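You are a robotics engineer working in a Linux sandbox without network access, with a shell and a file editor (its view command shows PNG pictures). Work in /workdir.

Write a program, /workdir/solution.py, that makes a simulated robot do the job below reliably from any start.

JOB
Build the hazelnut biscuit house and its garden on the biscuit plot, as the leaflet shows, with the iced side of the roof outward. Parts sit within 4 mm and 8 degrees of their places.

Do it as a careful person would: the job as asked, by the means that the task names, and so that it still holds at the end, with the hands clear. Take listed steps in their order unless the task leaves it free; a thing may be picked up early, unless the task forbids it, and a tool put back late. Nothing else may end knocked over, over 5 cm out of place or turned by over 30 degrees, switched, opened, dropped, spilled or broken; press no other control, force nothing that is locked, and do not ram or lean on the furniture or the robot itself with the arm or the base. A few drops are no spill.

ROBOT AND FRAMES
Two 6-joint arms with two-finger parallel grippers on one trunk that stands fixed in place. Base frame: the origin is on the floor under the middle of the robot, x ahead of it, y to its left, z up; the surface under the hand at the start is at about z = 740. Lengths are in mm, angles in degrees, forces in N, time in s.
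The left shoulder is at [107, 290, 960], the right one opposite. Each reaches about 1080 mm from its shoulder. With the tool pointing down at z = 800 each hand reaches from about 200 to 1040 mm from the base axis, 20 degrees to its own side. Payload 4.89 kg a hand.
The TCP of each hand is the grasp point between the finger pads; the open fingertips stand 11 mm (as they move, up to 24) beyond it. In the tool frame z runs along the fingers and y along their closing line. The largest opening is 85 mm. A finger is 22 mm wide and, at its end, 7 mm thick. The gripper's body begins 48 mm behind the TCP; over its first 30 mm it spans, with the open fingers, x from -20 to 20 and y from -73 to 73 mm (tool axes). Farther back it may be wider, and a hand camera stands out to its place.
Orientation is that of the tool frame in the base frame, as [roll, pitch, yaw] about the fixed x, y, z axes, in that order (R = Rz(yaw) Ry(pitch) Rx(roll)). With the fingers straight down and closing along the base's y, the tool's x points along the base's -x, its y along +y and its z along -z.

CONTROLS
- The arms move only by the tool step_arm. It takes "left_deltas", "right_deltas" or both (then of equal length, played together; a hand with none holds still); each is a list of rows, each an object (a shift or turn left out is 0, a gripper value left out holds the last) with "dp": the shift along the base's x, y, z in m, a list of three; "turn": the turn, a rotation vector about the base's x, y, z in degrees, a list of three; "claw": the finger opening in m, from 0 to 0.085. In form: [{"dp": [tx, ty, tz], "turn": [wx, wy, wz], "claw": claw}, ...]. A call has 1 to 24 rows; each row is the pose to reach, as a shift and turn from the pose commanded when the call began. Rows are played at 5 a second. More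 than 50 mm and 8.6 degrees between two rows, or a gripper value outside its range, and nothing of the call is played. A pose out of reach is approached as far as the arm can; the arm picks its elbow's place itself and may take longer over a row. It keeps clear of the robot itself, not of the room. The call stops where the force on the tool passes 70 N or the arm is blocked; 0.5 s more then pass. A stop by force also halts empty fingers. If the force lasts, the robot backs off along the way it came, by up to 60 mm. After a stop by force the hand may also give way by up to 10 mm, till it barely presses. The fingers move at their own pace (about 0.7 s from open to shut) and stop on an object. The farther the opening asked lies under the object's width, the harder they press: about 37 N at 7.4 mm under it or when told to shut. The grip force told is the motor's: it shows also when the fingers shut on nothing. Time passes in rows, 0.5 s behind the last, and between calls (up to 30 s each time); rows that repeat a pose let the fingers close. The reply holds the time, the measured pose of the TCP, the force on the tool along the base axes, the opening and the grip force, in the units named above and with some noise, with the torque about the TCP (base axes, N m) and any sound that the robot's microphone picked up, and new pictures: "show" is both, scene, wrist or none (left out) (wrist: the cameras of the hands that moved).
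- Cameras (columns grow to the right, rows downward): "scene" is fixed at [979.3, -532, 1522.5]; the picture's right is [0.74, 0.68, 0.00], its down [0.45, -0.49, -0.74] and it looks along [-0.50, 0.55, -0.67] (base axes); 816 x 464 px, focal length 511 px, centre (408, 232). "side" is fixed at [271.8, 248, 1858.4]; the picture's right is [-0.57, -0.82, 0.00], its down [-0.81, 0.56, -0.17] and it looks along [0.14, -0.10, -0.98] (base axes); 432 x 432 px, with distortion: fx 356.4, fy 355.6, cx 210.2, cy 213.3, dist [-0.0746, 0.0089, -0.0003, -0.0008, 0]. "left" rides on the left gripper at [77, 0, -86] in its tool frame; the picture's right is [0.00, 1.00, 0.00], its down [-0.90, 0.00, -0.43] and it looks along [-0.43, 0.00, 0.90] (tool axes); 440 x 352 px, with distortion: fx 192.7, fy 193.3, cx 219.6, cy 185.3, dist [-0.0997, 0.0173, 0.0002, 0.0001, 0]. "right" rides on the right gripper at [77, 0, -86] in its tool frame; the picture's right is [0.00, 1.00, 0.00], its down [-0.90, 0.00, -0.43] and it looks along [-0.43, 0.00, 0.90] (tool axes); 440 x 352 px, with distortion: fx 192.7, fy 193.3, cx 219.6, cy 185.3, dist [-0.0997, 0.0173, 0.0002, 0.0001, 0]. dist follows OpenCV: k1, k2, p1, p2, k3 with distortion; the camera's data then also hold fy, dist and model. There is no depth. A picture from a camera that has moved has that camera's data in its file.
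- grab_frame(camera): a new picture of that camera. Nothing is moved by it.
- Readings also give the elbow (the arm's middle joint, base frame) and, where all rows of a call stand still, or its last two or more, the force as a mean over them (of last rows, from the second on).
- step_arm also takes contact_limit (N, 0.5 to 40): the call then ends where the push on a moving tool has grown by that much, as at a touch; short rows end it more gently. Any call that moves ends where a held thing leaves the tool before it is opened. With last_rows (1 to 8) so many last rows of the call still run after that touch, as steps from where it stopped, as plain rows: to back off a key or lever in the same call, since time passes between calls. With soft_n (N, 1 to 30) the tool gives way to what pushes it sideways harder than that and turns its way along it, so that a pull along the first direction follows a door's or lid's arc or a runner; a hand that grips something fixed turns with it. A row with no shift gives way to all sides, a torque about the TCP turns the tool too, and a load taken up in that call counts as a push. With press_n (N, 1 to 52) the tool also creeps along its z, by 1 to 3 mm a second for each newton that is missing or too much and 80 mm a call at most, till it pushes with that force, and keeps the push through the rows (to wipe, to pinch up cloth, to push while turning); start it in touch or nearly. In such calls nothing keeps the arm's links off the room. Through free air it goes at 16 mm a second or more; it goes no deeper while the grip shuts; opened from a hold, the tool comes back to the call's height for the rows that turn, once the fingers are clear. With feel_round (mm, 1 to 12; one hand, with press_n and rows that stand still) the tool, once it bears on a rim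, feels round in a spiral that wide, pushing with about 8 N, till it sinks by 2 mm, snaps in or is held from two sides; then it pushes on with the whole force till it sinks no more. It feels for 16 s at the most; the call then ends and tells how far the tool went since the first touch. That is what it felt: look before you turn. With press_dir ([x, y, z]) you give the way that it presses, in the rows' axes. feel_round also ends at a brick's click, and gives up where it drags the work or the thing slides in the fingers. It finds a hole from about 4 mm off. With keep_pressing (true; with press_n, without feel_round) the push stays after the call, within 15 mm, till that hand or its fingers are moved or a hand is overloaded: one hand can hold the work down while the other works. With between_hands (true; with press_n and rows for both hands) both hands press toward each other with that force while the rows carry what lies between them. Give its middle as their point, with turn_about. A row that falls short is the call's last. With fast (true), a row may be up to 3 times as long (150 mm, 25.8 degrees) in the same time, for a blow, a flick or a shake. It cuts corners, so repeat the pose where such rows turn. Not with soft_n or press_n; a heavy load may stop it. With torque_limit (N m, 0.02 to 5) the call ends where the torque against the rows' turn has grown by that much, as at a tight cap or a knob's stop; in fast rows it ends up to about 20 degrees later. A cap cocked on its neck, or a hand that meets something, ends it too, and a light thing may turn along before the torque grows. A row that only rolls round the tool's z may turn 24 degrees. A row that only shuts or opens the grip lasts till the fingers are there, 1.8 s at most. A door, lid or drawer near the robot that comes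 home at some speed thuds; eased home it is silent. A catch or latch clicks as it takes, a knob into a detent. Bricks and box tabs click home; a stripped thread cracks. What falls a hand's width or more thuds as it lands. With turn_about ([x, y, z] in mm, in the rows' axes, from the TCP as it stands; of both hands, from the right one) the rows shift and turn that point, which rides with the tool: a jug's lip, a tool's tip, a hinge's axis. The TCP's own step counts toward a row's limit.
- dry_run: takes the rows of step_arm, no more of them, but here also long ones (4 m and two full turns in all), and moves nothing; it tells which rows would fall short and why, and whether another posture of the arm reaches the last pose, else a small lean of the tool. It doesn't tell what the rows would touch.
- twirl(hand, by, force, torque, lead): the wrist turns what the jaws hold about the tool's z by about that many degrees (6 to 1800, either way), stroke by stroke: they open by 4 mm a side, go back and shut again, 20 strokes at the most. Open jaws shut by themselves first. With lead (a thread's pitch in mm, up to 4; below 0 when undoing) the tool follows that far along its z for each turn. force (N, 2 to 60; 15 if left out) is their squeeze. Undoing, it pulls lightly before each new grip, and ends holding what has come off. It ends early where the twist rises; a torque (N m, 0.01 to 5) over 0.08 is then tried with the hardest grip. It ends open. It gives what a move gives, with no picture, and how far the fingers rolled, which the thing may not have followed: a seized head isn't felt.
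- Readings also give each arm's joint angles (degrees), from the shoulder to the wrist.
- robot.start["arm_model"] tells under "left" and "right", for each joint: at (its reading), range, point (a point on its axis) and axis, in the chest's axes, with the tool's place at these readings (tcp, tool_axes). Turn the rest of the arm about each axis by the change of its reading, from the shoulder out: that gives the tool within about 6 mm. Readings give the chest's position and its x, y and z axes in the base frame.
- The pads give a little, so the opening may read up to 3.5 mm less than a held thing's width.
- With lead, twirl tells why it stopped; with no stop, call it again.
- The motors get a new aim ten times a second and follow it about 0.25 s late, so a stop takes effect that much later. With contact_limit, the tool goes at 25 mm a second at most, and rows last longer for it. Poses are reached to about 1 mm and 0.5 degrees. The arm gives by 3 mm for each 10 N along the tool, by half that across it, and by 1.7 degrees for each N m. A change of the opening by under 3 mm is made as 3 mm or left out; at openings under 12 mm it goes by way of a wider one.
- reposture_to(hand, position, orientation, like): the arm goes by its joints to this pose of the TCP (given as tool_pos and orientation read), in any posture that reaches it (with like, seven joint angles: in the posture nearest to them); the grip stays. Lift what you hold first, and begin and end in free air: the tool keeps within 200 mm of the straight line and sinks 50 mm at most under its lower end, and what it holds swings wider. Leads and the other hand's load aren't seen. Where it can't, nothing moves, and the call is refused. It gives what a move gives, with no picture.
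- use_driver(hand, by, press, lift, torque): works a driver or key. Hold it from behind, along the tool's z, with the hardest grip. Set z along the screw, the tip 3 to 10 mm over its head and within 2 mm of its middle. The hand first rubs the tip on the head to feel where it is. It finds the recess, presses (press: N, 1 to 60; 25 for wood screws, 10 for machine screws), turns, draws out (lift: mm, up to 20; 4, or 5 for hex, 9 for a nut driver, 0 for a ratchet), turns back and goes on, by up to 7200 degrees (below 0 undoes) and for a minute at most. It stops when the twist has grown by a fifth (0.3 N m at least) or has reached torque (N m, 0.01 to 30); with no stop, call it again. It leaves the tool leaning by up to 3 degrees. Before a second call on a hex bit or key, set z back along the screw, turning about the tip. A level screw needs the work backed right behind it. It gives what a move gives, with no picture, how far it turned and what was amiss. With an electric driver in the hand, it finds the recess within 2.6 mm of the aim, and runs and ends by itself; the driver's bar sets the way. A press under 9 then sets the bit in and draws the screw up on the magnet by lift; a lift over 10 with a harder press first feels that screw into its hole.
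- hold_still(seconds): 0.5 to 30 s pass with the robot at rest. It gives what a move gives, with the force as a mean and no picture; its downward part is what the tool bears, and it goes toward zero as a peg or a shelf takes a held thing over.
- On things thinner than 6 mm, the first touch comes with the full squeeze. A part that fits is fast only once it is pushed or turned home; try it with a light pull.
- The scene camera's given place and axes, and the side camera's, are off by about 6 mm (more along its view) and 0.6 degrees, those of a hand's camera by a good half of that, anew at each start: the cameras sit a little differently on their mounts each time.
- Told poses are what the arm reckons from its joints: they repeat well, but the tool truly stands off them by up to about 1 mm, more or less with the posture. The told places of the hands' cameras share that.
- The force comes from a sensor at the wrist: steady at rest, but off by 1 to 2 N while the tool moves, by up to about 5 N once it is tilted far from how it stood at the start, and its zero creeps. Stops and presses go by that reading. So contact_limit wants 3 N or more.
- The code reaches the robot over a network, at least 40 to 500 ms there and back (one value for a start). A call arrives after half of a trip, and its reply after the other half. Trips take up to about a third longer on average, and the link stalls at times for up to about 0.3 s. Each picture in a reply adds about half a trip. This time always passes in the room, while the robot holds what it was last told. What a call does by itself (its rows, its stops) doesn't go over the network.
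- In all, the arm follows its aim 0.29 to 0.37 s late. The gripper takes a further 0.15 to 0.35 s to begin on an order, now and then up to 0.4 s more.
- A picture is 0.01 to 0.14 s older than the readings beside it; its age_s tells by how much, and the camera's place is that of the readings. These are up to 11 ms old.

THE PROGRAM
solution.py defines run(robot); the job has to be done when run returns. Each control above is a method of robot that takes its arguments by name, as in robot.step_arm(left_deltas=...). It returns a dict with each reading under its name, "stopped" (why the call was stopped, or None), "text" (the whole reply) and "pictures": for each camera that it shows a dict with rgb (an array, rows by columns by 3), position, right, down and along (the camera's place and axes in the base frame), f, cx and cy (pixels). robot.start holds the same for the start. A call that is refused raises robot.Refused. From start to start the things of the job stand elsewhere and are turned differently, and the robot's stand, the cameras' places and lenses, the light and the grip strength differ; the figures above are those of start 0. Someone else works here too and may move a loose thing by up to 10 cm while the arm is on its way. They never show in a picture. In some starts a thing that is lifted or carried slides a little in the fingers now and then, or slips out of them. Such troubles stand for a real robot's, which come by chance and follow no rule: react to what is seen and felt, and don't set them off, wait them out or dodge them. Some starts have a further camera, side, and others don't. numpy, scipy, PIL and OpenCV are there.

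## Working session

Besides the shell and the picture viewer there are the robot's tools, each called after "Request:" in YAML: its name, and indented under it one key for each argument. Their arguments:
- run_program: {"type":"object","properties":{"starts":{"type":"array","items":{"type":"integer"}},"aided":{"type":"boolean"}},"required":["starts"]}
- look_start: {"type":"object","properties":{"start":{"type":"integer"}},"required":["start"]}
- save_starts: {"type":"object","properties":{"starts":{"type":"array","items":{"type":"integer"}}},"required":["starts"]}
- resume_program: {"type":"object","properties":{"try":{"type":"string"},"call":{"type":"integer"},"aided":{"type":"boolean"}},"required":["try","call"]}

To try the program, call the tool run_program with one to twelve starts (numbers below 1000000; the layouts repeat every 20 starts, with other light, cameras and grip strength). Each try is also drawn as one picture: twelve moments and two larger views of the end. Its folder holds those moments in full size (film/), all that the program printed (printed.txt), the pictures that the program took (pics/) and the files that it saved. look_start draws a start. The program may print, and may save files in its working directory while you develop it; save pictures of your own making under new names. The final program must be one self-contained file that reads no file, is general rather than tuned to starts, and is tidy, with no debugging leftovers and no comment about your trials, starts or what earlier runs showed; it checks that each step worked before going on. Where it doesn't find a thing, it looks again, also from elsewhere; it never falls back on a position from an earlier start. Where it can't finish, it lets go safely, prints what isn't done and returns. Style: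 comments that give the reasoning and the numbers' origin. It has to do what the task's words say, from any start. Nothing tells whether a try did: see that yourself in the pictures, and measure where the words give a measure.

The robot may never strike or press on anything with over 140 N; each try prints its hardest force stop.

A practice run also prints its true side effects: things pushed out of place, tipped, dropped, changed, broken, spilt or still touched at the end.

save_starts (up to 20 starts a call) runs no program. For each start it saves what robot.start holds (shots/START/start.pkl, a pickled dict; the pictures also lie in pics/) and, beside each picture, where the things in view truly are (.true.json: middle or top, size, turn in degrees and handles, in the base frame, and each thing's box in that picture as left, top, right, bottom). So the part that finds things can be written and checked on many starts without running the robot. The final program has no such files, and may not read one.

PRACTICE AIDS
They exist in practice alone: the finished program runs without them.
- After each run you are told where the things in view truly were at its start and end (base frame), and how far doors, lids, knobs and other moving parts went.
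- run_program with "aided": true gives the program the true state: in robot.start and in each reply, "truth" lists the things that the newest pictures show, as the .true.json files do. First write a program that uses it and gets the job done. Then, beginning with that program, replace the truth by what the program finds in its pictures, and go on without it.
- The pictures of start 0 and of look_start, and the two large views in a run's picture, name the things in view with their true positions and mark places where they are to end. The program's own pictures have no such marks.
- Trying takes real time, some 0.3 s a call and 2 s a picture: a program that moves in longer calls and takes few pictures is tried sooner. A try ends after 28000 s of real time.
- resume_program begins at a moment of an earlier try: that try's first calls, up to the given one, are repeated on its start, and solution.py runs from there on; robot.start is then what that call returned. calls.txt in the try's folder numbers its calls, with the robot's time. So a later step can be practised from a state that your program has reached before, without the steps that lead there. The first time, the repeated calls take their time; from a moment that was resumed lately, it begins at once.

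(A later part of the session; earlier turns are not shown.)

```bash
cd /workdir/dev/parts; cat 50_plan.py 60_scene.py
```

```text
# ----------------------------------------------------------------------------- keeping clear

@functools.lru_cache(64)
def gripper_points(opening):
    """Points on the edges of the hand's boxes, about 9 mm apart."""
    points = []
    for least, most in gripper_boxes(opening):
        axes = [np.linspace(a, b, int((b - a) / 9) + 2) for a, b in zip(least, most)]
        lattice = grid(*axes)
        points.append(lattice[((lattice == least) | (lattice == most)).sum(1) >= 2])
    return np.vstack(points)


class Obstacles:
    """What stands on the table, for testing poses and for planning ways over it."""

    CELL = 3.0
    CORNER = np.array([0.0, -900.0])

    def __init__(self, bodies, table, boards):
        self.bodies, self.table, self.boards = bodies, table, boards
        self.far = boards[:, 0].max() + 25
        self.points = np.vstack([carry(b.pose, b.shape.points) for b in bodies])

    def leaflet_gap(self, points):
        """The leaflet stands somewhere beyond x = `far`; it leans back 30 degrees and is 270 mm tall."""
        height = points[..., 2] - self.table
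        return np.maximum((self.far - points[..., 0]) * 0.866 + height / 2, height - 270)

    def clearance(self, tool, opening):
        """The least gap between the hand and anything else, up to 20 mm; below 0 they overlap."""
        boxes = gripper_boxes(opening)
        corners = carry(tool, np.vstack([grid(*zip(*corners)) for corners in boxes]))
        gap = min(20.0, corners[:, 2].min() - self.table, self.leaflet_gap(corners).min() + 10)
        local = carry(inverse(tool), self.points)
        local = local[(abs(local - (22, 0, -62)) < (100, 90, 108)).all(1)]
        if len(local):
            outside = np.maximum(boxes[:, :1] - local, local - boxes[:, 1:])
            gap = min(gap, (np.linalg.norm(np.maximum(outside, 0), axis=2) + np.minimum(outside.max(2), 0)).min())
        for body in self.bodies:
            if np.linalg.norm(body.centre - tool[:3, 3]) < body.shape.radius + 130:
                gap = min(gap, body.distance(corners).min())
        return float(gap)

    def arm_clear(self, links):
        # A window sill juts out to within 165 mm of the left rack, 240 mm over the table; its wall is 60 mm farther.
        aside = links[:, 1] - self.boards[:, 1].max() - 55 * (links[:, 2] > self.table + 400)
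        if self.leaflet_gap(links).min() < 55 or aside.max() > 98:
            return False
        low = links[links[:, 2] < self.points[:, 2].max() + 65]
        return not len(low) or (low[:, 2].min() > self.table + 70
                                and np.linalg.norm(low[:, None] - self.points[::3], axis=2).min() > 65)

    def cells(self, points):
        index = ((points[..., :2] - self.CORNER) / self.CELL).astype(int)
        return np.clip(index[..., 0], 0, 399), np.clip(index[..., 1], 0, 599)

    def heights(self, margin):
        """The height of the highest thing within a margin of each place."""
        beyond = self.CORNER[0] + np.arange(400) * self.CELL - self.far
        heights = np.tile(self.table + np.clip(beyond * 1.73, 0, 270)[:, None], 600).astype(np.float32)
        points = np.vstack([self.points] + [carry(b.pose, b.shape.core) for b in self.bodies])
        for body in self.bodies:
            if body.shape.radius > 150:             # boards: their points lie too far apart to cover them
                top = carry(body.pose, np.c_[body.shape.loops[0], np.full(4, body.shape.high)] @ body.shape.axes.T)
                if np.ptp(top[:, 2]) < 5:
                    cv2.fillConvexPoly(heights, np.c_[self.cells(top)[::-1]].astype(np.int32), float(top[:, 2].max()))
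        np.maximum.at(heights, self.cells(points), points[:, 2])
        size = 2 * round(margin / self.CELL) + 1
        return cv2.dilate(heights, cv2.getStructuringElement(cv2.MORPH_ELLIPSE, (size, size)))

    def over(self, stances, cloud, heights, gap):
        """The stances raised till a cloud of tool points clears the heights, climbing 1 in 1 at most."""
        poses = stance_poses(stances)
        points = cloud @ np.swapaxes(poses[:, :3, :3], 1, 2) + poses[:, None, :3, 3]
        need = stances[:, 2] + np.maximum((heights[self.cells(points)] + gap - points[..., 2]).max(1), 0)
        steps = np.diff(stances, axis=0)
        run = np.append(0, np.cumsum(np.linalg.norm(steps[:, :2], axis=1) + np.linalg.norm(steps[:, 3:], axis=1) / 2))
        raised = stances.copy()
        raised[:, 2] = (need[None] - abs(run[:, None] - run[None])).max(1)
        return raised, points + (raised - stances)[:, None, :3]

    def free_way(self, start, goal, opening):
        """A way for an empty hand: straight, and 20 mm over everything."""
        count = int(np.linalg.norm(goal[:2] - start[:2]) / 8 + np.linalg.norm(goal[3:] - start[3:]) / 4) + 2
        raised, _ = self.over(np.linspace(start, goal, count), gripper_points(opening), self.heights(15), 20)
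        return np.vstack([start, raised, goal])

    def margins(self):
        """For each place, how far it lies inside the boards' common outline; there surely is table under that."""
        inside = np.zeros((400, 600), np.uint8)
        cv2.fillConvexPoly(inside, cv2.convexHull(np.c_[self.cells(self.boards)[::-1]].astype(np.int32)), 1)
        return cv2.distanceTransform(inside, cv2.DIST_L2, 3) * self.CELL

    def hazards(self):
        """For each place, how bad it is if a part falls there: among others, or near the table's edge."""
        return 2.0 * (self.heights(24) > self.table + 32) + 4 * np.exp(-self.margins() / 25)

    def low_way(self, hand, pose):
        """A way for a hand with a part: short and low, over the boards and not over other parts.

        A part that slips then only topples where it can be picked up again.  It goes just so
        high that it leaves the fingers before it lands, lest it be dragged along.
        """
        start, goal = hand.stance(), hand.stance(pose)
        own = thinned(carry(hand.load.pose, hand.load.shape.points), 150)
        cloud = np.vstack([own + (0, 0, max(hand.depth - 10, 3)), gripper_points(hand.opening)])
        heights, hazard = self.heights(8), self.hazards()

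        def way(corners, turning, count):
            run = np.append(0, np.cumsum(np.linalg.norm(np.diff(corners, axis=0), axis=1) + 1e-3))
            share = np.linspace(0, 1, count)
            turned = np.clip((share - turning[0]) / (turning[1] - turning[0]), 0, 1)
            stances = start + turned[:, None] * (goal - start)
            stances[:, :2] = np.array([np.interp(share * run[-1], run, c) for c in corners.T]).T
            stances[1:-1, 2] = self.table
            return self.over(stances, cloud, heights, 15)

        def cost(choice):
            stances, points = way(*choice, 36)
            steps, points = np.diff(stances, axis=0), points[1:, :len(own)]
            time = np.maximum(np.linalg.norm(steps[:, :3], axis=1), 4 * np.linalg.norm(steps[:, 3:], axis=1))
            risk = 1 + (points[..., 2].min(1) - self.table) / 40 + hazard[self.cells(points)].mean(1)
            return time @ risk + (stances[0, 2] - start[2] + stances[-1, 2] - goal[2]) * risk.max()

        lane = unit(stance_poses(start)[0, :2, 0])
        lane *= np.sign(lane @ (goal - start)[:2])
        exits = [start[:2] + lane * length for length in (0, 70, 140, 210)]
        entries = [goal[:2]] + [goal[:2] + offset for radius in (80, 170) for offset in ring(0, 0, radius, 8)]
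        ways = [np.array([start[:2], a, b, goal[:2]]) for a in exits for b in entries]
        ways = sorted(ways, key=lambda corners: cost((corners, (0.3, 0.9))))[:7] + ways[:1]
        for choice in sorted(itertools.product(ways, [(0, 1), (0.3, 0.9), (0.2, 0.6), (0.5, 1), (0, 0.4)]), key=cost):
            stances = way(*choice, 140)[0]
            if hand.strain(*stance_poses(stances[::10])) < 6:
                return np.vstack([start, stances, goal])
        raise Trouble("there is no way within reach")


# ----------------------------------------------------------------------------- grasps

SHUT_TIP = fingertip(7)
GAPE = 14.0                                 # how much wider than a part the jaws come down on it
RODS = {"post": 12.0, "roll": 12.0, "chimney": 18.0}


class Grasp:
    """A hold on a part: `pose` is the tool's pose in the part's frame, `approach` its way in, in the tool's."""

    def __init__(self, pose, width, merit, gape=GAPE, approach=(0, 0, 1)):
        self.pose, self.width, self.merit, self.approach = pose, width, merit, np.array(approach, float)
        self.open = min(width + gape, 85.0)

    def turned(self, turning):
        return Grasp(turning @ self.pose, self.width, self.merit, self.open - self.width, self.approach)

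    def backed(self, tool, by):
        return tool @ shift(*(-by * self.approach))

    def stand_off(self, kind):
        """How far back along the approach the open fingers are clear of the part."""
        points = carry(inverse(self.pose), SHAPES[kind].points)
        corners = grid([-11, 11], [0], [fingertip(self.width)])
        return (corners @ self.approach).max() - (points[abs(points[:, 0]) < 45] @ self.approach).min() + 8


def from_top(level, offset=0.0, lean=0.0):
    """The tool pose that pinches a standing part by its faces, with the tips at a level."""
    return shift(offset, 0, level) @ turn(y=lean) @ DOWN @ shift(z=-SHUT_TIP)


# Levels of the fingertips on each part, the deepest and so the firmest first.
TIP_LEVELS = {"wall": (28, 35, 42), "doorway gable": (80, 87, 94), "window gable": (80, 87, 94),
              "door": (12, 19, 26), "foot": (8, 15), "crown": (49, 52), "fence": (6, 12), "post": (12, 20, 28),
              "chimney": (88, 95, 102)}


def placing_grasps(step):
    """The holds by which a part can be put in its place."""
    kind, width = step.kind, RODS.get(step.kind, 7.0)
    if kind == "roll":                              # the tips must stay over the roof's edges
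        return [Grasp(turn(y=-90) @ from_top(-4, offset), width, -abs(offset) / 8) for offset in (0, -18, 18, -36, 36)]
    if kind == "roof":                              # only one face is iced, so the camera's side is a choice
        return [Grasp(from_top(48.5 - (30 if step.release is step.place else 16)) @ turn(z=flip), width, 0)
                for flip in (0, 180)]
    return [Grasp(from_top(level, offset, lean), width, -rank - abs(lean) / 6 - abs(offset) / 8)
            for rank, level in enumerate(TIP_LEVELS[kind])
            for offset in ((0, -18, 18) if kind == "wall" else (0,))
            for lean in ((0, -12, 12, -22, 22) if kind == "door" else (0, -12, 12))]


# Opposite edges, as (x, z, x, z), by which a part that lies flat can be pinched.  Gables and roofs
# are wider than the jaws: they are taken by a peg, or with a finger in the doorway, or with
# its corner in the window or the peg holes.
EDGE_PAIRS = {
    "wall": [(x, -9 * (x < 30), x, 65) for x in (0, 17, 46)],
    "doorway gable": [(14, 16, 64, 16), (0, 41.7, 0, 120), (49.8, 88.6, 39.6, 98.8), (44.8, 83.6, 34.6, 93.8)],
    "window gable": [(0, 0, 0, 54.5), (0, 74.5, 0, 120), (49.8, 88.6, 39.6, 98.8), (44.8, 83.6, 34.6, 93.8)],
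    "roof": [(-41.6, 0, 41.6, 0), (50.4, 0, 68, 0)],
    "door": [(-14, z, 14, z) for z in (8, 18, 28)] + [(0, -9, 0, 45)],
    "foot": [(-26, 1.5, 26, 1.5), (0, -9, 0, 46), (-21, 21.5, 21, 21.5)],
    "crown": [(-26, 1.5, 26, 1.5), (0, 0, 0, 76), (-21.5, 22, 21.5, 22), (-15, 46, 15, 46)],
    "fence": [(-30, 12, 30, 12), (0, -9, 0, 32), (15, -9, 15, 32)],
    "post": [(-6, z, 6, z) for z in (-3, 2, 20, 38)],
    "roll": [(-6, z, 6, z) for z in (-50, -25, 25, 50)],
    "chimney": [(-9, z, 9, z) for z in (56, 35, 5)]}


@functools.lru_cache(None)
def rescue_grasps(kind):
    """Holds on a fallen part, from which the other hand can take it over."""
    thickness, grasps = RODS.get(kind, 7.0), []
    flat = grid(span(70, 2), [0], span(130, 2))
    flat = flat[SHAPES[kind].distance(flat) < 0]
    alone = Obstacles([part(kind, np.eye(4))], -1e4, np.zeros((1, 3)))
    for x1, z1, x2, z2 in EDGE_PAIRS[kind]:
        a, b = np.array([x1, 0, z1], float), np.array([x2, 0, z2], float)
        width = np.linalg.norm(b - a)
        lever = np.linalg.norm(np.cross(unit(b - a), flat.mean(0) - a)) * len(flat) / 2400    # 1 for a gable
        for face, camera, tilt, spare in itertools.product((1, -1), (1, -1), (0, -30, 30), (1, -2)):
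            y, z = camera * unit(b - a), np.array([0, -face, 0.0])
            level = frame((a + b) / 2 + z * (thickness / 2 - spare), np.c_[np.cross(y, z), y, z])
            # Tilted by 30 degrees, a finger dips in with a corner 5.5 mm under its tip's middle, 6 mm aside.
            tool = level @ shift(tilt / 5, 0, -5.5 * bool(tilt)) @ turn(y=tilt) @ shift(z=-fingertip(width))
            gapes = [gape for gape in (GAPE, 10, 6.5, 1.8) if width + gape <= 85
                     and alone.clearance(tool, width + gape) > min(gape / 2 - 1, 1.5)]
            if gapes:
                merit = -abs(tilt) / 15 - spare / 3 - lever / 12 - 8 / gapes[0]
                grasps.append(Grasp(tool, width, merit, gapes[0], turn(y=tilt)[2, :3]))
    for angle, offset, depth in itertools.product(range(0, 360, 15), (0, -15, 15, -30, 30), (24, 14)):
        base = frame(flat.mean(0)) @ turn(y=angle)
        x, _, z = carry(inverse(base), flat).T
        z = z[abs(x - offset) < 11]
        if len(z) and 4 * np.sum(z > z.max() - depth) > 150:            # square millimetres between the pads
            grasps += [Grasp(base @ from_top(z.max() - depth, offset) @ turn(z=flip), thickness,
                             depth / 10 - abs(offset) / 12 - 2) for flip in (0, 180)]
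    return grasps


def symmetries(body):
    """The turns that leave a part as it was."""
    if body.kind == "roof":
        return [np.eye(4), turn(y=180)]
    if body.kind == "roll":
        return [turn(z=angle) @ flip for angle in range(0, 360, 90) for flip in (np.eye(4), turn(180))]
    return [turn(z=angle) for angle in range(0, 360, {"post": 45, "chimney": 90}.get(body.kind, 180))]


# ----------------------------------------------------------------------------- the leaflet's steps

class Step:
    """A part's place on the plot, and how it gets there.

    It goes in along `way_out`, first touching `entry` mm from `release`, where it is let go.
    """

    def __init__(self, name, kind, place, entry=9.0, way_out=(0, 0, 1), release=None):
        self.name, self.kind, self.place, self.entry = name, kind, place, entry
        self.way_out = unit(np.array(way_out, float))
        self.release = place if release is None else release
        self.slack = 4.5 if kind == "roof" else 7.0         # how far the jaws open to let go

    def after(self, built):
        """The step as it has to be done once these others are built.

        The second roof panel has no room for a finger under its top edge.  It is set on the pegs
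        with that edge 15 mm up (9.5 degrees about the gables' eave corners) and then let down.
        """
        if self.kind != "roof" or not any(step.kind == "roof" for step in built):
            return self
        tipped = self.place @ shift(0, -3.5, -39.1) @ turn(-9.5) @ shift(0, 3.5, 40.3)
        return Step(self.name, self.kind, self.place, 6.0, self.way_out, tipped)


def sits(body, place):
    """Whether a part is at its place; the job allows 4 mm and 8 degrees."""
    _, face, axis = (body.pose[:3, :3] * place[:3, :3]).sum(0)
    face = 1.0 if body.kind in RODS else face if body.kind == "roof" else abs(face)
    axis = abs(axis) if body.kind in ("roof", "roll", "chimney") else axis
    return (min(face, axis) > np.cos(np.radians(7.5))
            and np.linalg.norm(body.centre - carry(place, body.shape.centre)) < 3.7)


def roof_step(name, side):
    """A roof panel lies on the gables' 45 degree edges, its iced face (+y) outward."""
    place = shift(side * 35.5, 15, 84.5) @ turn(z=-90 * side) @ turn(45) @ shift(y=3.5)
    return Step(name, "roof", place, 12.0, (side, 0, 1))


LENGTHWISE = turn(z=90)
STEPS = [
    Step("left wall", "wall", shift(-48, 15) @ LENGTHWISE), Step("right wall", "wall", shift(48, 15) @ LENGTHWISE),
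    Step("doorway gable", "doorway gable", shift(0, -31), 65), Step("window gable", "window gable", shift(0, 61), 65),
    Step("door", "door", shift(-20, -51) @ LENGTHWISE),
    roof_step("left roof panel", -1), roof_step("right roof panel", 1),
    Step("ridge roll", "roll", shift(0, 15, 126) @ turn(90), 0, release=shift(0, 15, 129) @ turn(90)),
    Step("chimney", "chimney", shift(32, 100)),
    Step("left fir foot", "foot", shift(-112, 60)), Step("right fir foot", "foot", shift(112, 60)),
    Step("left fir crown", "crown", shift(-112, 60) @ LENGTHWISE, 46),
    Step("right fir crown", "crown", shift(112, 60) @ LENGTHWISE, 46),
    Step("left side fence", "fence", shift(-132, -35) @ LENGTHWISE),
    Step("right side fence", "fence", shift(132, -35) @ LENGTHWISE),
    Step("left front fence", "fence", shift(-85, -100)), Step("right front fence", "fence", shift(85, -100)),
    Step("left gate post", "post", shift(-26, -100)), Step("right gate post", "post", shift(26, -100))]


# ----------------------------------------------------------------------------- the table as it is believed to be

TABLE = 740.0
RACK_FLOOR = TABLE + 8
PLOT_TOP = TABLE + 20                       # board and biscuit are 10 mm each


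class Scene:
    """The plot with what is built on it, the racks, and the parts still to be used."""

    def __init__(self):
        self.plot = None
        self.built = {}                     # step: the part's pose in the plot's frame
        self.racks = [None] * len(RACKS)
        self.packed = [[part(kind, pose) for kind, pose in parts] for parts, _ in RACKS]   # in the racks' frames
        self.loose = []                     # parts that are in no rack and in no place
        self.lost = []                      # parts to be searched for, as they were last believed to be

    def ground(self):
        return [Body("plot", BISCUIT, self.plot), Body("board", BOARD, self.plot)]

    def house(self):
        return [part(step.kind, self.plot @ pose) for step, pose in self.built.items()]

    def stock(self, index):
        return [body.at(self.racks[index] @ body.pose) for body in self.packed[index]]

    def wood(self, index):
        return [Body("rack", shape, self.racks[index]) for shape in RACKS[index][1]]

    def spares(self):
        found = [index for index, pose in enumerate(self.racks) if pose is not None]
        return [body for index in found for body in self.stock(index)] + self.loose

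    def bodies(self, without=()):
        found = [index for index, pose in enumerate(self.racks) if pose is not None]
        bodies = self.spares() + [body for index in found for body in self.wood(index)]
        if self.plot is not None:
            bodies += self.ground() + self.house()
        return [a for a in bodies if not any(a.shape is b.shape and np.allclose(a.pose, b.pose) for b in without)]

    def obstacles(self, without=()):
        return self.among(self.bodies(without))

    def among(self, bodies):
        return Obstacles(bodies, TABLE, self.boards())

    def rack_of(self, body):
        """The index of the rack that holds a spare part and its entry there, or (None, None)."""
        for index, pose in enumerate(self.racks):
            for entry in self.packed[index] if pose is not None else []:
                if entry.kind == body.kind and np.allclose(pose @ entry.pose, body.pose):
                    return index, entry
        return None, None

    def take(self, body):
        index, entry = self.rack_of(body)
        if entry is not None:
            self.packed[index].remove(entry)
        elif body in self.loose:
            self.loose.remove(body)

    def mislay(self, body):
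        self.take(body)
        self.lost.append(body)

    def boards(self):
        """The corners of the plot and the racks."""
        boards = self.ground()[1:] + [self.wood(index)[0] for index in range(len(RACKS))]
        return np.vstack([carry(b.pose, np.c_[b.shape.loops[0], np.zeros(4)]) for b in boards])


def colour_cast(views, bodies):
    """How far a camera's red and blue are off, by the racks' wood, which on average is (0.045, -0.015)."""
    wood = np.array([body.kind == "rack" for body in bodies] + [False])
    hues = np.concatenate([np.stack(view.hues()[:2], -1)[::2, ::2][
        wood[list(view.trace(bodies))[1]] & (view.clear[::2, ::2] > 0)] for view in views])
    return np.median(hues, 0) - (0.045, -0.015) if len(hues) > 500 else np.zeros(2)


def icing(views, roof, others):
    """Above 0 if a roof panel's +y face is the iced one, below 0 if not, 0 if neither face is seen.

    The wavy lines cover a fifth to a third of the iced face; the other has only a few specks.
    """
    evidence = 0.0
    for side in (1, -1):
        flat = grid(span(60, 1.5), span(42, 1.5))
        flat = flat[SHAPES["roof"].outline_distance(flat) < -4]
        points = carry(roof.pose, np.c_[flat[:, 0], np.full(len(flat), 3.6 * side), flat[:, 1]])
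        light = []
        for view in views:
            sight = points - view.pose[:3, 3]
            depth, pixels = np.linalg.norm(sight, axis=1), view.project(points)
            seen = (unit(sight) @ roof.pose[:3, 1] * side < -0.25) & (lookup(view.clear, pixels) > 0.9)
            for lift in (0, 5):             # with a margin, lest a neighbour's edge count as icing
                rays = unit(sight - (0, 0, lift))
                seen &= first_hits(others, view.pose[:3, 3], rays)[0] > depth
            light.append(lookup(view.hues()[2], pixels[seen]))
        light = np.concatenate(light)
        if len(light) > 500:
            evidence += side * np.clip(np.mean(light > np.percentile(light, 25) + 0.5) - 0.1, -0.1, 0.15)
    return evidence
```

```bash
cd /workdir/dev/parts; cat 65_search.py 70_move.py 75_look.py
```

```text
# ----------------------------------------------------------------------------- searching for a fallen part

class Votes:
    """What the views say, for each cell of the space about a place, on whether a part is there.

    A view votes for a cell that it sees in the part's colour, and more strongly against one
    that it sees in another.  It abstains where a known thing hides the cell or has that colour.
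    The chimney has the wood's colour, so for it the votes go to edges that nothing known explains.
    """

    def __init__(self, views, kind, known, place, reach):
        self.kind, self.cell, known = kind, reach / 50, pieces(known)
        axes = [place[0] + span(reach, self.cell), place[1] + span(reach, self.cell),
                TABLE + np.arange(0.5 - self.cell, 180, self.cell)]
        self.cells, self.size = grid(*axes).astype(np.float32), np.array([len(axis) for axis in axes])
        total, voters = np.zeros((2, len(self.cells)), np.float32)
        for view in views:
            depth, index = view.trace(known)
            counts = view.clear * (1 - view.paper())
            pixels = view.project(self.cells)
            nearer = (np.linalg.norm(self.cells - view.pose[:3, 3], axis=1)
                      < lookup(np.minimum(depth, 1e4).astype(np.float32), pixels / 2) + 1)
            total += nearer * lookup(np.float32(self.ballot(view, known, index) * counts), pixels)
            voters += nearer * lookup(counts, pixels)
        self.votes = total / np.maximum(voters, 2.5)
        self.votes[self.cells[:, 2] < TABLE - 1] = -2
        for body in known:
            near = np.flatnonzero((abs(self.cells - body.centre) < body.shape.radius).all(1) & (self.votes > -1))
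            self.votes[near[body.distance(self.cells[near]) < -1.5]] = -2

    def ballot(self, view, known, index):
        """One view's vote for each of its pixels; `index` tells which known thing each should show."""
        def spread(mask):
            return cv2.resize(cv2.dilate(np.float32(mask), np.ones((3, 3))), view.clear.shape[::-1])

        colours = np.array([body.shape.colour for body in known] + [None], object)[index]
        if self.kind == "chimney":
            rims = np.hypot(*np.gradient(index)) > 0
            return view.edginess() * (1 - spread(rims | ~np.isin(colours, ["biscuit", None])))
        votes = [np.clip(4 * view.likeness(piece.shape.colour) - 2, -2, 1 - spread(colours == piece.shape.colour))
                 for piece in pieces([part(self.kind, np.eye(4))])]
        return np.max(votes, 0)

    def at(self, points):
        index = np.clip(np.round((points - self.cells[0]) / self.cell).astype(int), 0, self.size - 1)
        return self.votes[(index[..., 0] * self.size[1] + index[..., 1]) * self.size[2] + index[..., 2]]

    def guesses(self, count=6):
        """Poses that put the part in the cells voted for, and its surroundings not, the best first.

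        A crowd of random poses, most of them flat or upright, is thinned out while each is jiggled ever less.
        """
        shape, random = SHAPES[self.kind], np.random.default_rng(0)
        flat = grid(span(78, 2), [0], span(134, 2))
        distance = shape.distance(flat)
        middle = flat[distance < 0].mean(0)
        inside = thinned(flat[distance < -1], 90) - middle
        outside = thinned(flat[(distance > 3) & (distance < 8)], 70) - middle
        if self.kind == "chimney":
            inside = thinned(shape.points, 110) - middle
            outside = inside[:50] * (1.9, 1.9, 1.1)

        def scores(places, spins):
            axes = np.swapaxes(spins.as_matrix(), 1, 2)
            return (self.at(inside @ axes + places[:, None]).mean(1)
                    - np.maximum(self.at(outside @ axes + places[:, None]), 0).mean(1))

        seeds = np.argsort(-self.votes)[:max(np.sum(self.votes > 0.4), 500)]
        total = 40000
        angles = random.uniform(0, 360, (total, 3))
        resting = np.c_[random.choice([-90, 0, 90], 28000), np.zeros(28000)]
        angles[:len(resting), :2] = resting + random.normal(0, 8, resting.shape)
        spins = Rotation.from_euler("xyz", angles, degrees=True)
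        places = self.cells[random.choice(seeds, total)] - spins.apply(random.choice(inside, total))
        score = scores(places, spins)
        for crowd, size in zip(np.geomspace(4000, 300, 70).astype(int), np.geomspace(8, 0.8, 70)):
            keep = np.argsort(-score)[:crowd]
            places, spins, score = places[keep], spins[keep], score[keep]
            steps = random.normal(0, size, (crowd, 6)) * (random.random((crowd, 6)) < 0.5)
            new_places = places + steps[:, :3]
            new_spins = spins * Rotation.from_rotvec(steps[:, 3:] / (0.7 * shape.radius))
            new_score = scores(new_places, new_spins)
            better = new_score > score
            places = np.where(better[:, None], new_places, places)
            spins = Rotation.from_quat(np.where(better[:, None], new_spins.as_quat(), spins.as_quat()))
            score = np.maximum(score, new_score)
        guesses = []
        for k in np.argsort(-score):
            body = part(self.kind, frame(places[k], spins[k].as_matrix()) @ shift(*-middle))
            if all(other.distance(carry(body.pose, shape.points)).max() > 6 for other in guesses):
                guesses.append(body)
            if len(guesses) == count:
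                break
        return guesses


def match(views, body, known):
    """Fits a part that may lie anyhow."""
    round_about_z = body.kind in ("post", "roll")
    return Fit(views, [body], known).refine((4, 4, 4, 6, 6, 0 if round_about_z else 6), (4, 3, 2, 1.5))


def worth(fit):
    """The length of outline that has an edge, less half of that which has none."""
    return fit.seen * (1.5 * fit.support - 0.5)


def turned_about_centre(body, spin):
    return body.at(shift(*body.centre) @ turn(*spin) @ shift(*-body.centre) @ body.pose)


def search(views, kind, known, place, reach, hints=()):
    """The best fit of a part within reach of a place."""
    guesses = Votes(views, kind, known, place, reach).guesses()
    best = max((match(views, body, known) for body in [*hints, *guesses]), key=worth)
    found = part(kind, best.pose)
    flips = [turned_about_centre(found, angle * found.pose[:3, axis]) for axis, angle in ((0, 0), (0, 180), (1, 180))]
    best = max((match(views, body, known) for body in flips), key=worth)
    # An outline tells little of a slight tilt, and most fallen parts lie flat.
    flat = Fit(views, [laid_flat(part(kind, best.pose))], known, frame(part(kind, best.pose).centre))
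    flat.refine((4, 4, 4, 0, 0, 6), (4, 3, 2, 1.5))
    return flat if worth(flat) > 0.95 * worth(best) else best


def laid_flat(body):
    """The part turned the shortest way onto a face, or a rod onto its side."""
    up = body.pose[2, :3]
    if body.kind in ("post", "roll"):
        face = unit(up * (1, 1, 0))
    else:
        face = np.sign(up) * np.eye(3)[0 if body.kind == "chimney" and abs(up[0]) > abs(up[1]) else 1]
    axis = np.cross(body.pose[:3, :3] @ face, UP)
    return turned_about_centre(body, unit(axis) * np.degrees(np.arctan2(np.linalg.norm(axis), face @ up)))


def settled(body, obstacles):
    """A fallen part let down onto what lies under it: the boards' heights are known better than seen."""
    if body.kind in ("post", "roll"):               # of its many poses, the one with y upmost
        up = body.pose[2, :3]
        body = body.at(body.pose @ turn(z=np.degrees(np.arctan2(-up[0], up[1]))))
    points = carry(body.pose, np.vstack([body.shape.points, body.shape.core]))
    need = obstacles.heights(0)[obstacles.cells(points)] - points[:, 2]
    arms, need = (points - body.centre)[abs(need) < 6], need[abs(need) < 6]
    if not len(need):
        return body
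    tilts = grid(span(4, 0.25), span(4, 0.25))
    rise = (need - np.radians(tilts) @ np.array([arms[:, 1], -arms[:, 0]])).max(1)
    best = np.argmin(rise + 0.1 * np.linalg.norm(tilts, axis=1))
    if abs(rise[best]) > 3.5 or np.ptp(points[:, 2]) > 45:
        return body
    return body.at(shift(z=rise[best]) @ turned_about_centre(body, (*tilts[best], 0)).pose)


# ----------------------------------------------------------------------------- both arms together

LINK_RADIUS = 55.0


class Arms:
    def __init__(self, robot):
        readings = dict(robot.start)
        self.robot, self.scene = robot, Scene()
        self.hands = [Hand(robot, side, readings) for side in ("right", "left")]

    def other(self, hand):
        return self.hands[hand is self.hands[0]]

    def way(self, hand, pose, claw=None):
        """A way for an empty hand over all that stands on the table; None if the other one is in it."""
        other, opening = self.other(hand), max(hand.opening, claw or 0)
        way = self.scene.obstacles().free_way(hand.stance(), hand.stance(pose), opening)
        if other.load is not None:
            poses, near = paced(way, 100), self.scene.among(other.bodies())
            least = min(8.0, near.clearance(hand.pose, opening) - 1)
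            if min(near.clearance(pose, opening) for pose in poses) < least or not hand.gets_through(poses):
                return None
        return way

    def travel(self, hand, pose, claw=None):
        way = self.way(hand, pose, claw)
        if way is None:
            raise Trouble("one arm is in the other's way")
        hand.along(way, 200, claw)

    def park(self, hand):
        pose = stance_poses([350, 430 * hand.sign, TABLE + 360, 0, 0, 0])[0]
        if hand.load is None and np.linalg.norm(between(hand.pose, pose)[0]) > 20:
            self.travel(hand, pose, 85)

    def bring(self, hand, pose):
        self.park(self.other(hand))
        hand.along(self.scene.obstacles().low_way(hand, pose), 120)

    def back_off(self, hand):
        """Draws an empty hand back along its fingers and up, away from whatever lies about them."""
        if hand.pose[2, 3] < TABLE + 220:
            back = hand.pose @ shift(z=-45)
            hand.straight(*(pose for pose in (back, moved(back, (0, 0, 40))) if hand.solve(pose) is not None), speed=60)

    def usable(self, hand, pose, opening, obstacles, gap):
        joints = hand.solve(pose)
        return (joints is not None and obstacles.clearance(pose, opening) >= gap
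                and obstacles.arm_clear(hand.links(joints)))

    def apart(self, hand, pose, other_pose):
        """The least gap that two tool poses leave between an arm and the other arm or its gripper."""
        joints = hand.solve(pose), self.other(hand).solve(other_pose)
        if joints[0] is None or joints[1] is None:
            return -1.0
        links = hand.links(joints[0]), self.other(hand).links(joints[1])
        grippers = [carry(tool, gripper_points(40)[::5]) for tool in (pose, other_pose)]
        return min(cdist(*links).min() - LINK_RADIUS, cdist(links[0], grippers[1]).min(),
                   cdist(links[1], grippers[0]).min()) - LINK_RADIUS


# ----------------------------------------------------------------------------- looking

class Eyes(Arms):
    def views(self, hand, poses, claw=None):
        """Pictures from those of the poses that the hand can take, each raised if need be."""
        self.park(self.other(hand))
        obstacles, views = self.scene.obstacles(), []
        for pose in poses:
            for raised in (moved(pose, (0, 0, lift)) for lift in (0, 15, 30, 50, 80)):
                if self.usable(hand, raised, claw or hand.opening, obstacles, 12):
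                    way = self.way(hand, raised, claw)
                    if way is not None:
                        hand.along(way, 200, claw)
                        views.append(hand.view())
                        break
        return views

    def look_about(self, target, distance, lean, bearing=0):
        """Pictures of a place from above and from four sides, by the hand that has more of them in reach."""
        obstacles, poses = self.scene.obstacles(), {hand: [] for hand in self.hands}
        for hand, spin in itertools.product(self.hands, [(0, 0)] + arc(0, 0, lean, bearing + np.arange(0, 360, 90))):
            options = (viewpoint(target, distance + more, heading, share * np.array(spin))
                       for share, more in ((1, 0), (1, 60), (0.6, 30)) for heading in (0, -50, 50, -100, 100))
            poses[hand] += itertools.islice(
                (pose for pose in options if self.usable(hand, pose, 85, obstacles, 19) and hand.strain(pose) < 4), 1)
        hand = max(self.hands, key=lambda hand: len(poses[hand]) + hand.sign * target[1] / 1000)
        return self.views(hand, poses[hand], 85)

    def close_views(self, hand, tool, claw):
        """Pictures from either side of a tool pose, and from further spots till there are two."""
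        side = 1 if carry(inverse(tool), hand.pose[:3, 3])[1] > 0 else -1
        views = []
        for x, y, z in ((-35, 45, -60), (-35, -45, -60), (-35, 0, -70), (-35, 90, -80), (-35, -90, -80), (0, 0, -120)):
            if len(views) < 2:
                views += self.views(hand, [tool @ shift(x, side * y, z)], claw)
        return views

    def survey(self):
        """Finds the plot and the racks, first in the start's pictures, then in others from high up."""
        scene = self.scene
        views = [hand.view(self.robot.start["pictures"][hand.side]) for hand in self.hands]
        for ahead, bearing in ((520, 0), (680, 35), (None, -35)):
            scene.plot, _ = locate(views, [Body("plot", BISCUIT, np.eye(4))], plot_pattern(), PLOT_TOP)
            scene.racks = [locate(views, parts, parts_pattern(parts), RACK_FLOOR)[0] for parts in scene.packed]
            try:
                for index in (1, 0):
                    self.calibrate(self.hands[index])
                    self.survey_rack(index, bearing)
                return
            except Trouble as trouble:
                if ahead is None:
                    raise
                print(f"Looking again: {trouble}.")
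            views = [view for hand in self.hands for view in self.views(
                hand, stance_poses([(ahead, hand.sign * y, TABLE + 350, 0, 0, 0) for y in (70, 330)]), 85)]

    def calibrate(self, hand):
        """Finds how the camera sits on a hand, from views of the plot at several headings and leans."""
        scene = self.scene
        poses = [viewpoint(scene.plot[:3, 3], *pose) for pose in (
            (270, -90, (0, 0)), (260, -45, (-20, 0)), (260, 0, (0, -20)), (210, 0, (0, 0)),
            (260, 45, (20, 0)), (270, 90, (0, 0)))]
        views = self.views(hand, poses)
        plot = scene.ground()[:1]
        fit = Fit(views, plot, scene.bodies(plot), scene.plot)
        fit.refine((9, 9, 0, 0, 0, 5), (8, 5, 3, 2, 1.5), mount=(4, 4, 4, 0.6, 0.6, 0.6))
        if len(views) < 3 or fit.support < 0.7:
            raise Trouble("the plot is not clearly seen")
        hand.mount = hand.mount @ nudge(fit.step[6:])
        scene.plot = levelled(fit.pose, PLOT_TOP)
        hand.tint = hand.tint + colour_cast(views, scene.bodies())

    def fit_rack(self, views, index):
        scene = self.scene
        stock = scene.stock(index)
        fit = Fit(views, stock, scene.bodies(stock), scene.racks[index])
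        return fit.search(span(12, 2), span(12, 2), [0], [0], [0], span(3, 1)).refine((3, 3, 1.5, 0, 0, 1))

    def survey_rack(self, index, bearing):
        """Measures a rack with the hand on its side, and sees which way the roof panels face."""
        scene = self.scene
        rack = scene.racks[index]
        across = (turn(z=bearing) @ rack)[:2, 1]
        views = self.views(self.hands[index], [viewpoint(carry(rack, (0, 0, 40)), 250, 0, lean * across)
                                               for lean in (-26, 26)])
        fit = self.fit_rack(views, index) if views else None
        if fit is None or fit.support < 0.35:
            raise Trouble("a rack is not clearly seen")
        scene.racks[index] = levelled(fit.change() @ rack, RACK_FLOOR)
        for entry, roof in zip(scene.packed[index], scene.stock(index)):
            if roof.kind == "roof" and icing(views, roof, scene.bodies([roof])) < 0:
                entry.pose = entry.pose @ turn(z=180)

    def rack_has_moved(self, index):
        """Seeks a rack round its place, since someone may have shifted it."""
        scene, old = self.scene, self.scene.racks[index]
        views = self.look_about(old[:3, 3], 300, 25)
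        pattern = parts_pattern(scene.packed[index])
        if not views or not pattern:
            return False
        before = self.fit_rack(views, index)
        scene.racks[index], _ = locate(views, scene.packed[index], pattern, RACK_FLOOR, old)
        after = self.fit_rack(views, index)
        if after.support > max(before.support + 0.15, 0.5):
            scene.racks[index] = levelled(after.change() @ scene.racks[index], RACK_FLOOR)
        else:
            scene.racks[index] = levelled(before.change() @ old, RACK_FLOOR) if before.support > 0.5 else old
        return np.linalg.norm((scene.racks[index] - old)[:3, 3]) > 3

    def sight_plot(self, views, screens=()):
        """Takes the plot's pose as these views have it, since the arms' reckonings differ by a millimetre or two."""
        scene = self.scene
        plot = scene.ground()[:1]
        fit = Fit(views, plot, scene.bodies(plot) + list(screens), scene.plot)
        fit.refine((3, 3, 1, 0.15, 0.15, 1), (5, 3, 2, 1.5))
        if fit.seen > 40 and fit.support >= 0.5:
            scene.plot = levelled(fit.pose, PLOT_TOP)
        return fit.seen <= 40 or fit.support >= 0.5

    def seek_plot(self):
        scene = self.scene
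        for distance, bearing in ((300, 0), (370, 45)):
            old, views = scene.plot, self.look_about(scene.plot[:3, 3], distance, 22, bearing)
            if self.sight_plot(views):
                return
            scene.plot, _ = locate(views, [Body("plot", BISCUIT, np.eye(4))], plot_pattern(), PLOT_TOP, old)
            if self.sight_plot(views):
                return
            scene.plot = old
        raise Trouble("the plot is not found")

    def fit_spare(self, views, body, screens=()):
        """The fit of a spare part near the pose that it is believed to have."""
        others = self.scene.bodies([body]) + list(screens)
        if body in self.scene.loose:                # at most it has been nudged along the table
            fit = Fit(views, [body], others, frame(body.centre))
            return fit.search(span(6, 1), span(6, 1), [0], [0], [0], span(6, 3)).refine((3, 3, 0.7, 0.5, 0.5, 3))
        if screens:                                 # it is in the other hand
            fit = Fit(views, [body], others)
            fit.search(span(9, 1.5), span(1.5, 1.5), span(9, 1.5), span(8, 8), span(4, 4), [0])
            return fit.refine((3, 3, 3, 4, 4, 0 if body.kind in ("post", "roll") else 4))
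        if body.kind == "roll":
            fit = Fit(views, [body], others)
            return fit.search(span(4, 1), span(4, 1), span(6, 2), [0], [0], [0]).refine((1.5, 1.5, 3, 1, 1, 0))
        fit = Fit(views, [body], others, body.pose @ shift(z=np.min(body.shape.points[:, 2])))
        if body.kind in RODS:
            return fit.search(span(5, 1), span(5, 1), [0], [0], [0], [0]).refine((2, 2, 1, 1, 1, 1))
        # A panel stands upright between its rails or leans on one of them.
        fit.search(span(6, 1), span(4, 1), [0], [-16, -13, -10, 0, 10, 13, 16], [0], [0])
        return fit.refine((3, 2, 1, 3 if fit.step[3] else 0.5, 0.5, 0.7))

    def review(self, views, newest=None):
        """Counts those built parts as lost that the views do not show at their places."""
        scene = self.scene
        for step, body in zip(list(scene.built), scene.house()):
            fit = Fit(views, [body], scene.bodies([body]))
            if step is newest:                      # it may have stuck on its way in
                out = step.way_out @ step.place[:3, :3] * (step.entry + 1.5)
                fit.search(*(np.linspace(0, far, int(abs(far) / 1.5) + 1) for far in out), [0], [0], [0])
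            fit.refine((2, 2, 2, 2, 2, 0 if body.kind in ("post", "roll") else 2))
            if step is newest:
                amiss = fit.seen < 15 or fit.support < 0.45 or not sits(body.at(fit.pose), body.pose)
            else:
                amiss = fit.seen > 40 and fit.support < 0.25
            if amiss:
                print(f"The {step.name} is not seen at its place.")
                del scene.built[step]
                scene.lost.append(body)

    def find(self, body, rounds):
        """Searches for a lost part round its last place, and at later rounds further off."""
        scene = self.scene
        places = [body.centre[:2]] + [body.centre[:2] + offset for offset in ring(0, 0, 230, 6)] * (rounds > 0)
        for place in places:
            views = self.look_about((*place, PLOT_TOP), 270, 30, 45 * rounds)
            if len(views) < 3:
                continue
            self.sight_plot(views)
            fit = search(views, body.kind, scene.bodies(), place, 170, [body])
            if fit.support < 0.35:
                continue
            seen = body.at(fit.pose)
            views += self.look_about(seen.centre, 180, 35, 45 * rounds + 45)
            fit = search(views, body.kind, scene.bodies(), seen.centre, 100, [body, seen])
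            if fit.support > 0.45 and fit.seen > 60:
                return self.accept(views, body, body.at(fit.pose))
        raise Trouble(f"the {body.kind} is not found")

    def accept(self, views, lost, seen):
        """Takes a part that has been found into the scene: as built if it sits at a place of its kind."""
        scene = self.scene
        if seen.kind == "roof" and icing(views, seen, scene.bodies()) < 0:
            seen = seen.at(seen.pose @ turn(z=180))
        scene.lost.remove(lost)
        for step in STEPS:
            if step.kind == seen.kind and step not in scene.built and sits(seen, scene.plot @ step.place):
                scene.built[step] = step.place
                return
        scene.loose.append(settled(seen, scene.obstacles()))

    def lookout(self, hand):
        """The other hand's way to a pose from which it sees the held part well, or None."""
        watcher, load = self.other(hand), hand.held
        obstacles, screens = self.scene.obstacles(), self.scene.bodies() + hand.bodies()[1:]
        points = carry(load.pose, thinned(load.shape.points, 60))
        options = []
        for distance, lean, bearing in itertools.product((210, 270, 330), (30, 44, 58), ring(0, 0, 1, 18)):
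            lean = lean * np.array(bearing)
            eye = carry(viewpoint(load.centre, distance, 0, lean), CAMERA[:3, 3])
            sight = points - eye
            seen = np.mean(first_hits(screens, eye, unit(sight))[0] > np.linalg.norm(sight, axis=1) - 1)
            facing = abs(unit(load.centre - eye) @ load.pose[:3, 1])
            options.append((seen * facing * (250 / distance) ** 0.5, distance, lean))
        for _, distance, lean in sorted(options, key=lambda option: -option[0]):
            for heading in (0, -45, 45, -90, 90):
                pose = viewpoint(load.centre, distance, heading, lean)
                if self.apart(watcher, pose, hand.pose) > 45 and self.usable(watcher, pose, 85, obstacles, 19):
                    way = self.way(watcher, pose)
                    if way is not None:
                        return way
        return None

    def watch(self, hand):
        """Measures with the other hand's camera how a panel has slid and turned between the pads."""
        scene, watcher = self.scene, self.other(hand)
        if np.linalg.norm(carry(watcher.pose, CAMERA[:3, 3]) - hand.held.centre) > 360:
            way = self.lookout(hand)
            if way is None:
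                return False
            watcher.along(way, 250)
        view, plot = watcher.view(), scene.ground()[:1]
        # The two arms disagree by a millimetre or so; the plot is the mark that they share.
        fit = Fit([view], plot, scene.bodies(plot) + hand.bodies())
        fit.refine((0,) * 6, mount=(1.5, 1.5, 1.5, 0.2, 0.2, 0.2))
        view.mount = view.mount @ nudge(fit.step[6:])
        load, *gripper = hand.bodies()
        fit = Fit([view], [load], scene.bodies() + gripper, hand.pose @ shift(z=SHUT_TIP - 12))
        fit.search(span(8, 2), [0], np.arange(-12, hand.depth, 1.5), [0], span(24, 3), [0])
        fit.refine((2, 0.3, 3, 0.3, 3, 0.3))
        if fit.support < 0.6 or fit.seen < 20:
            return False
        hand.load.pose = inverse(hand.pose) @ fit.pose
        return True
```

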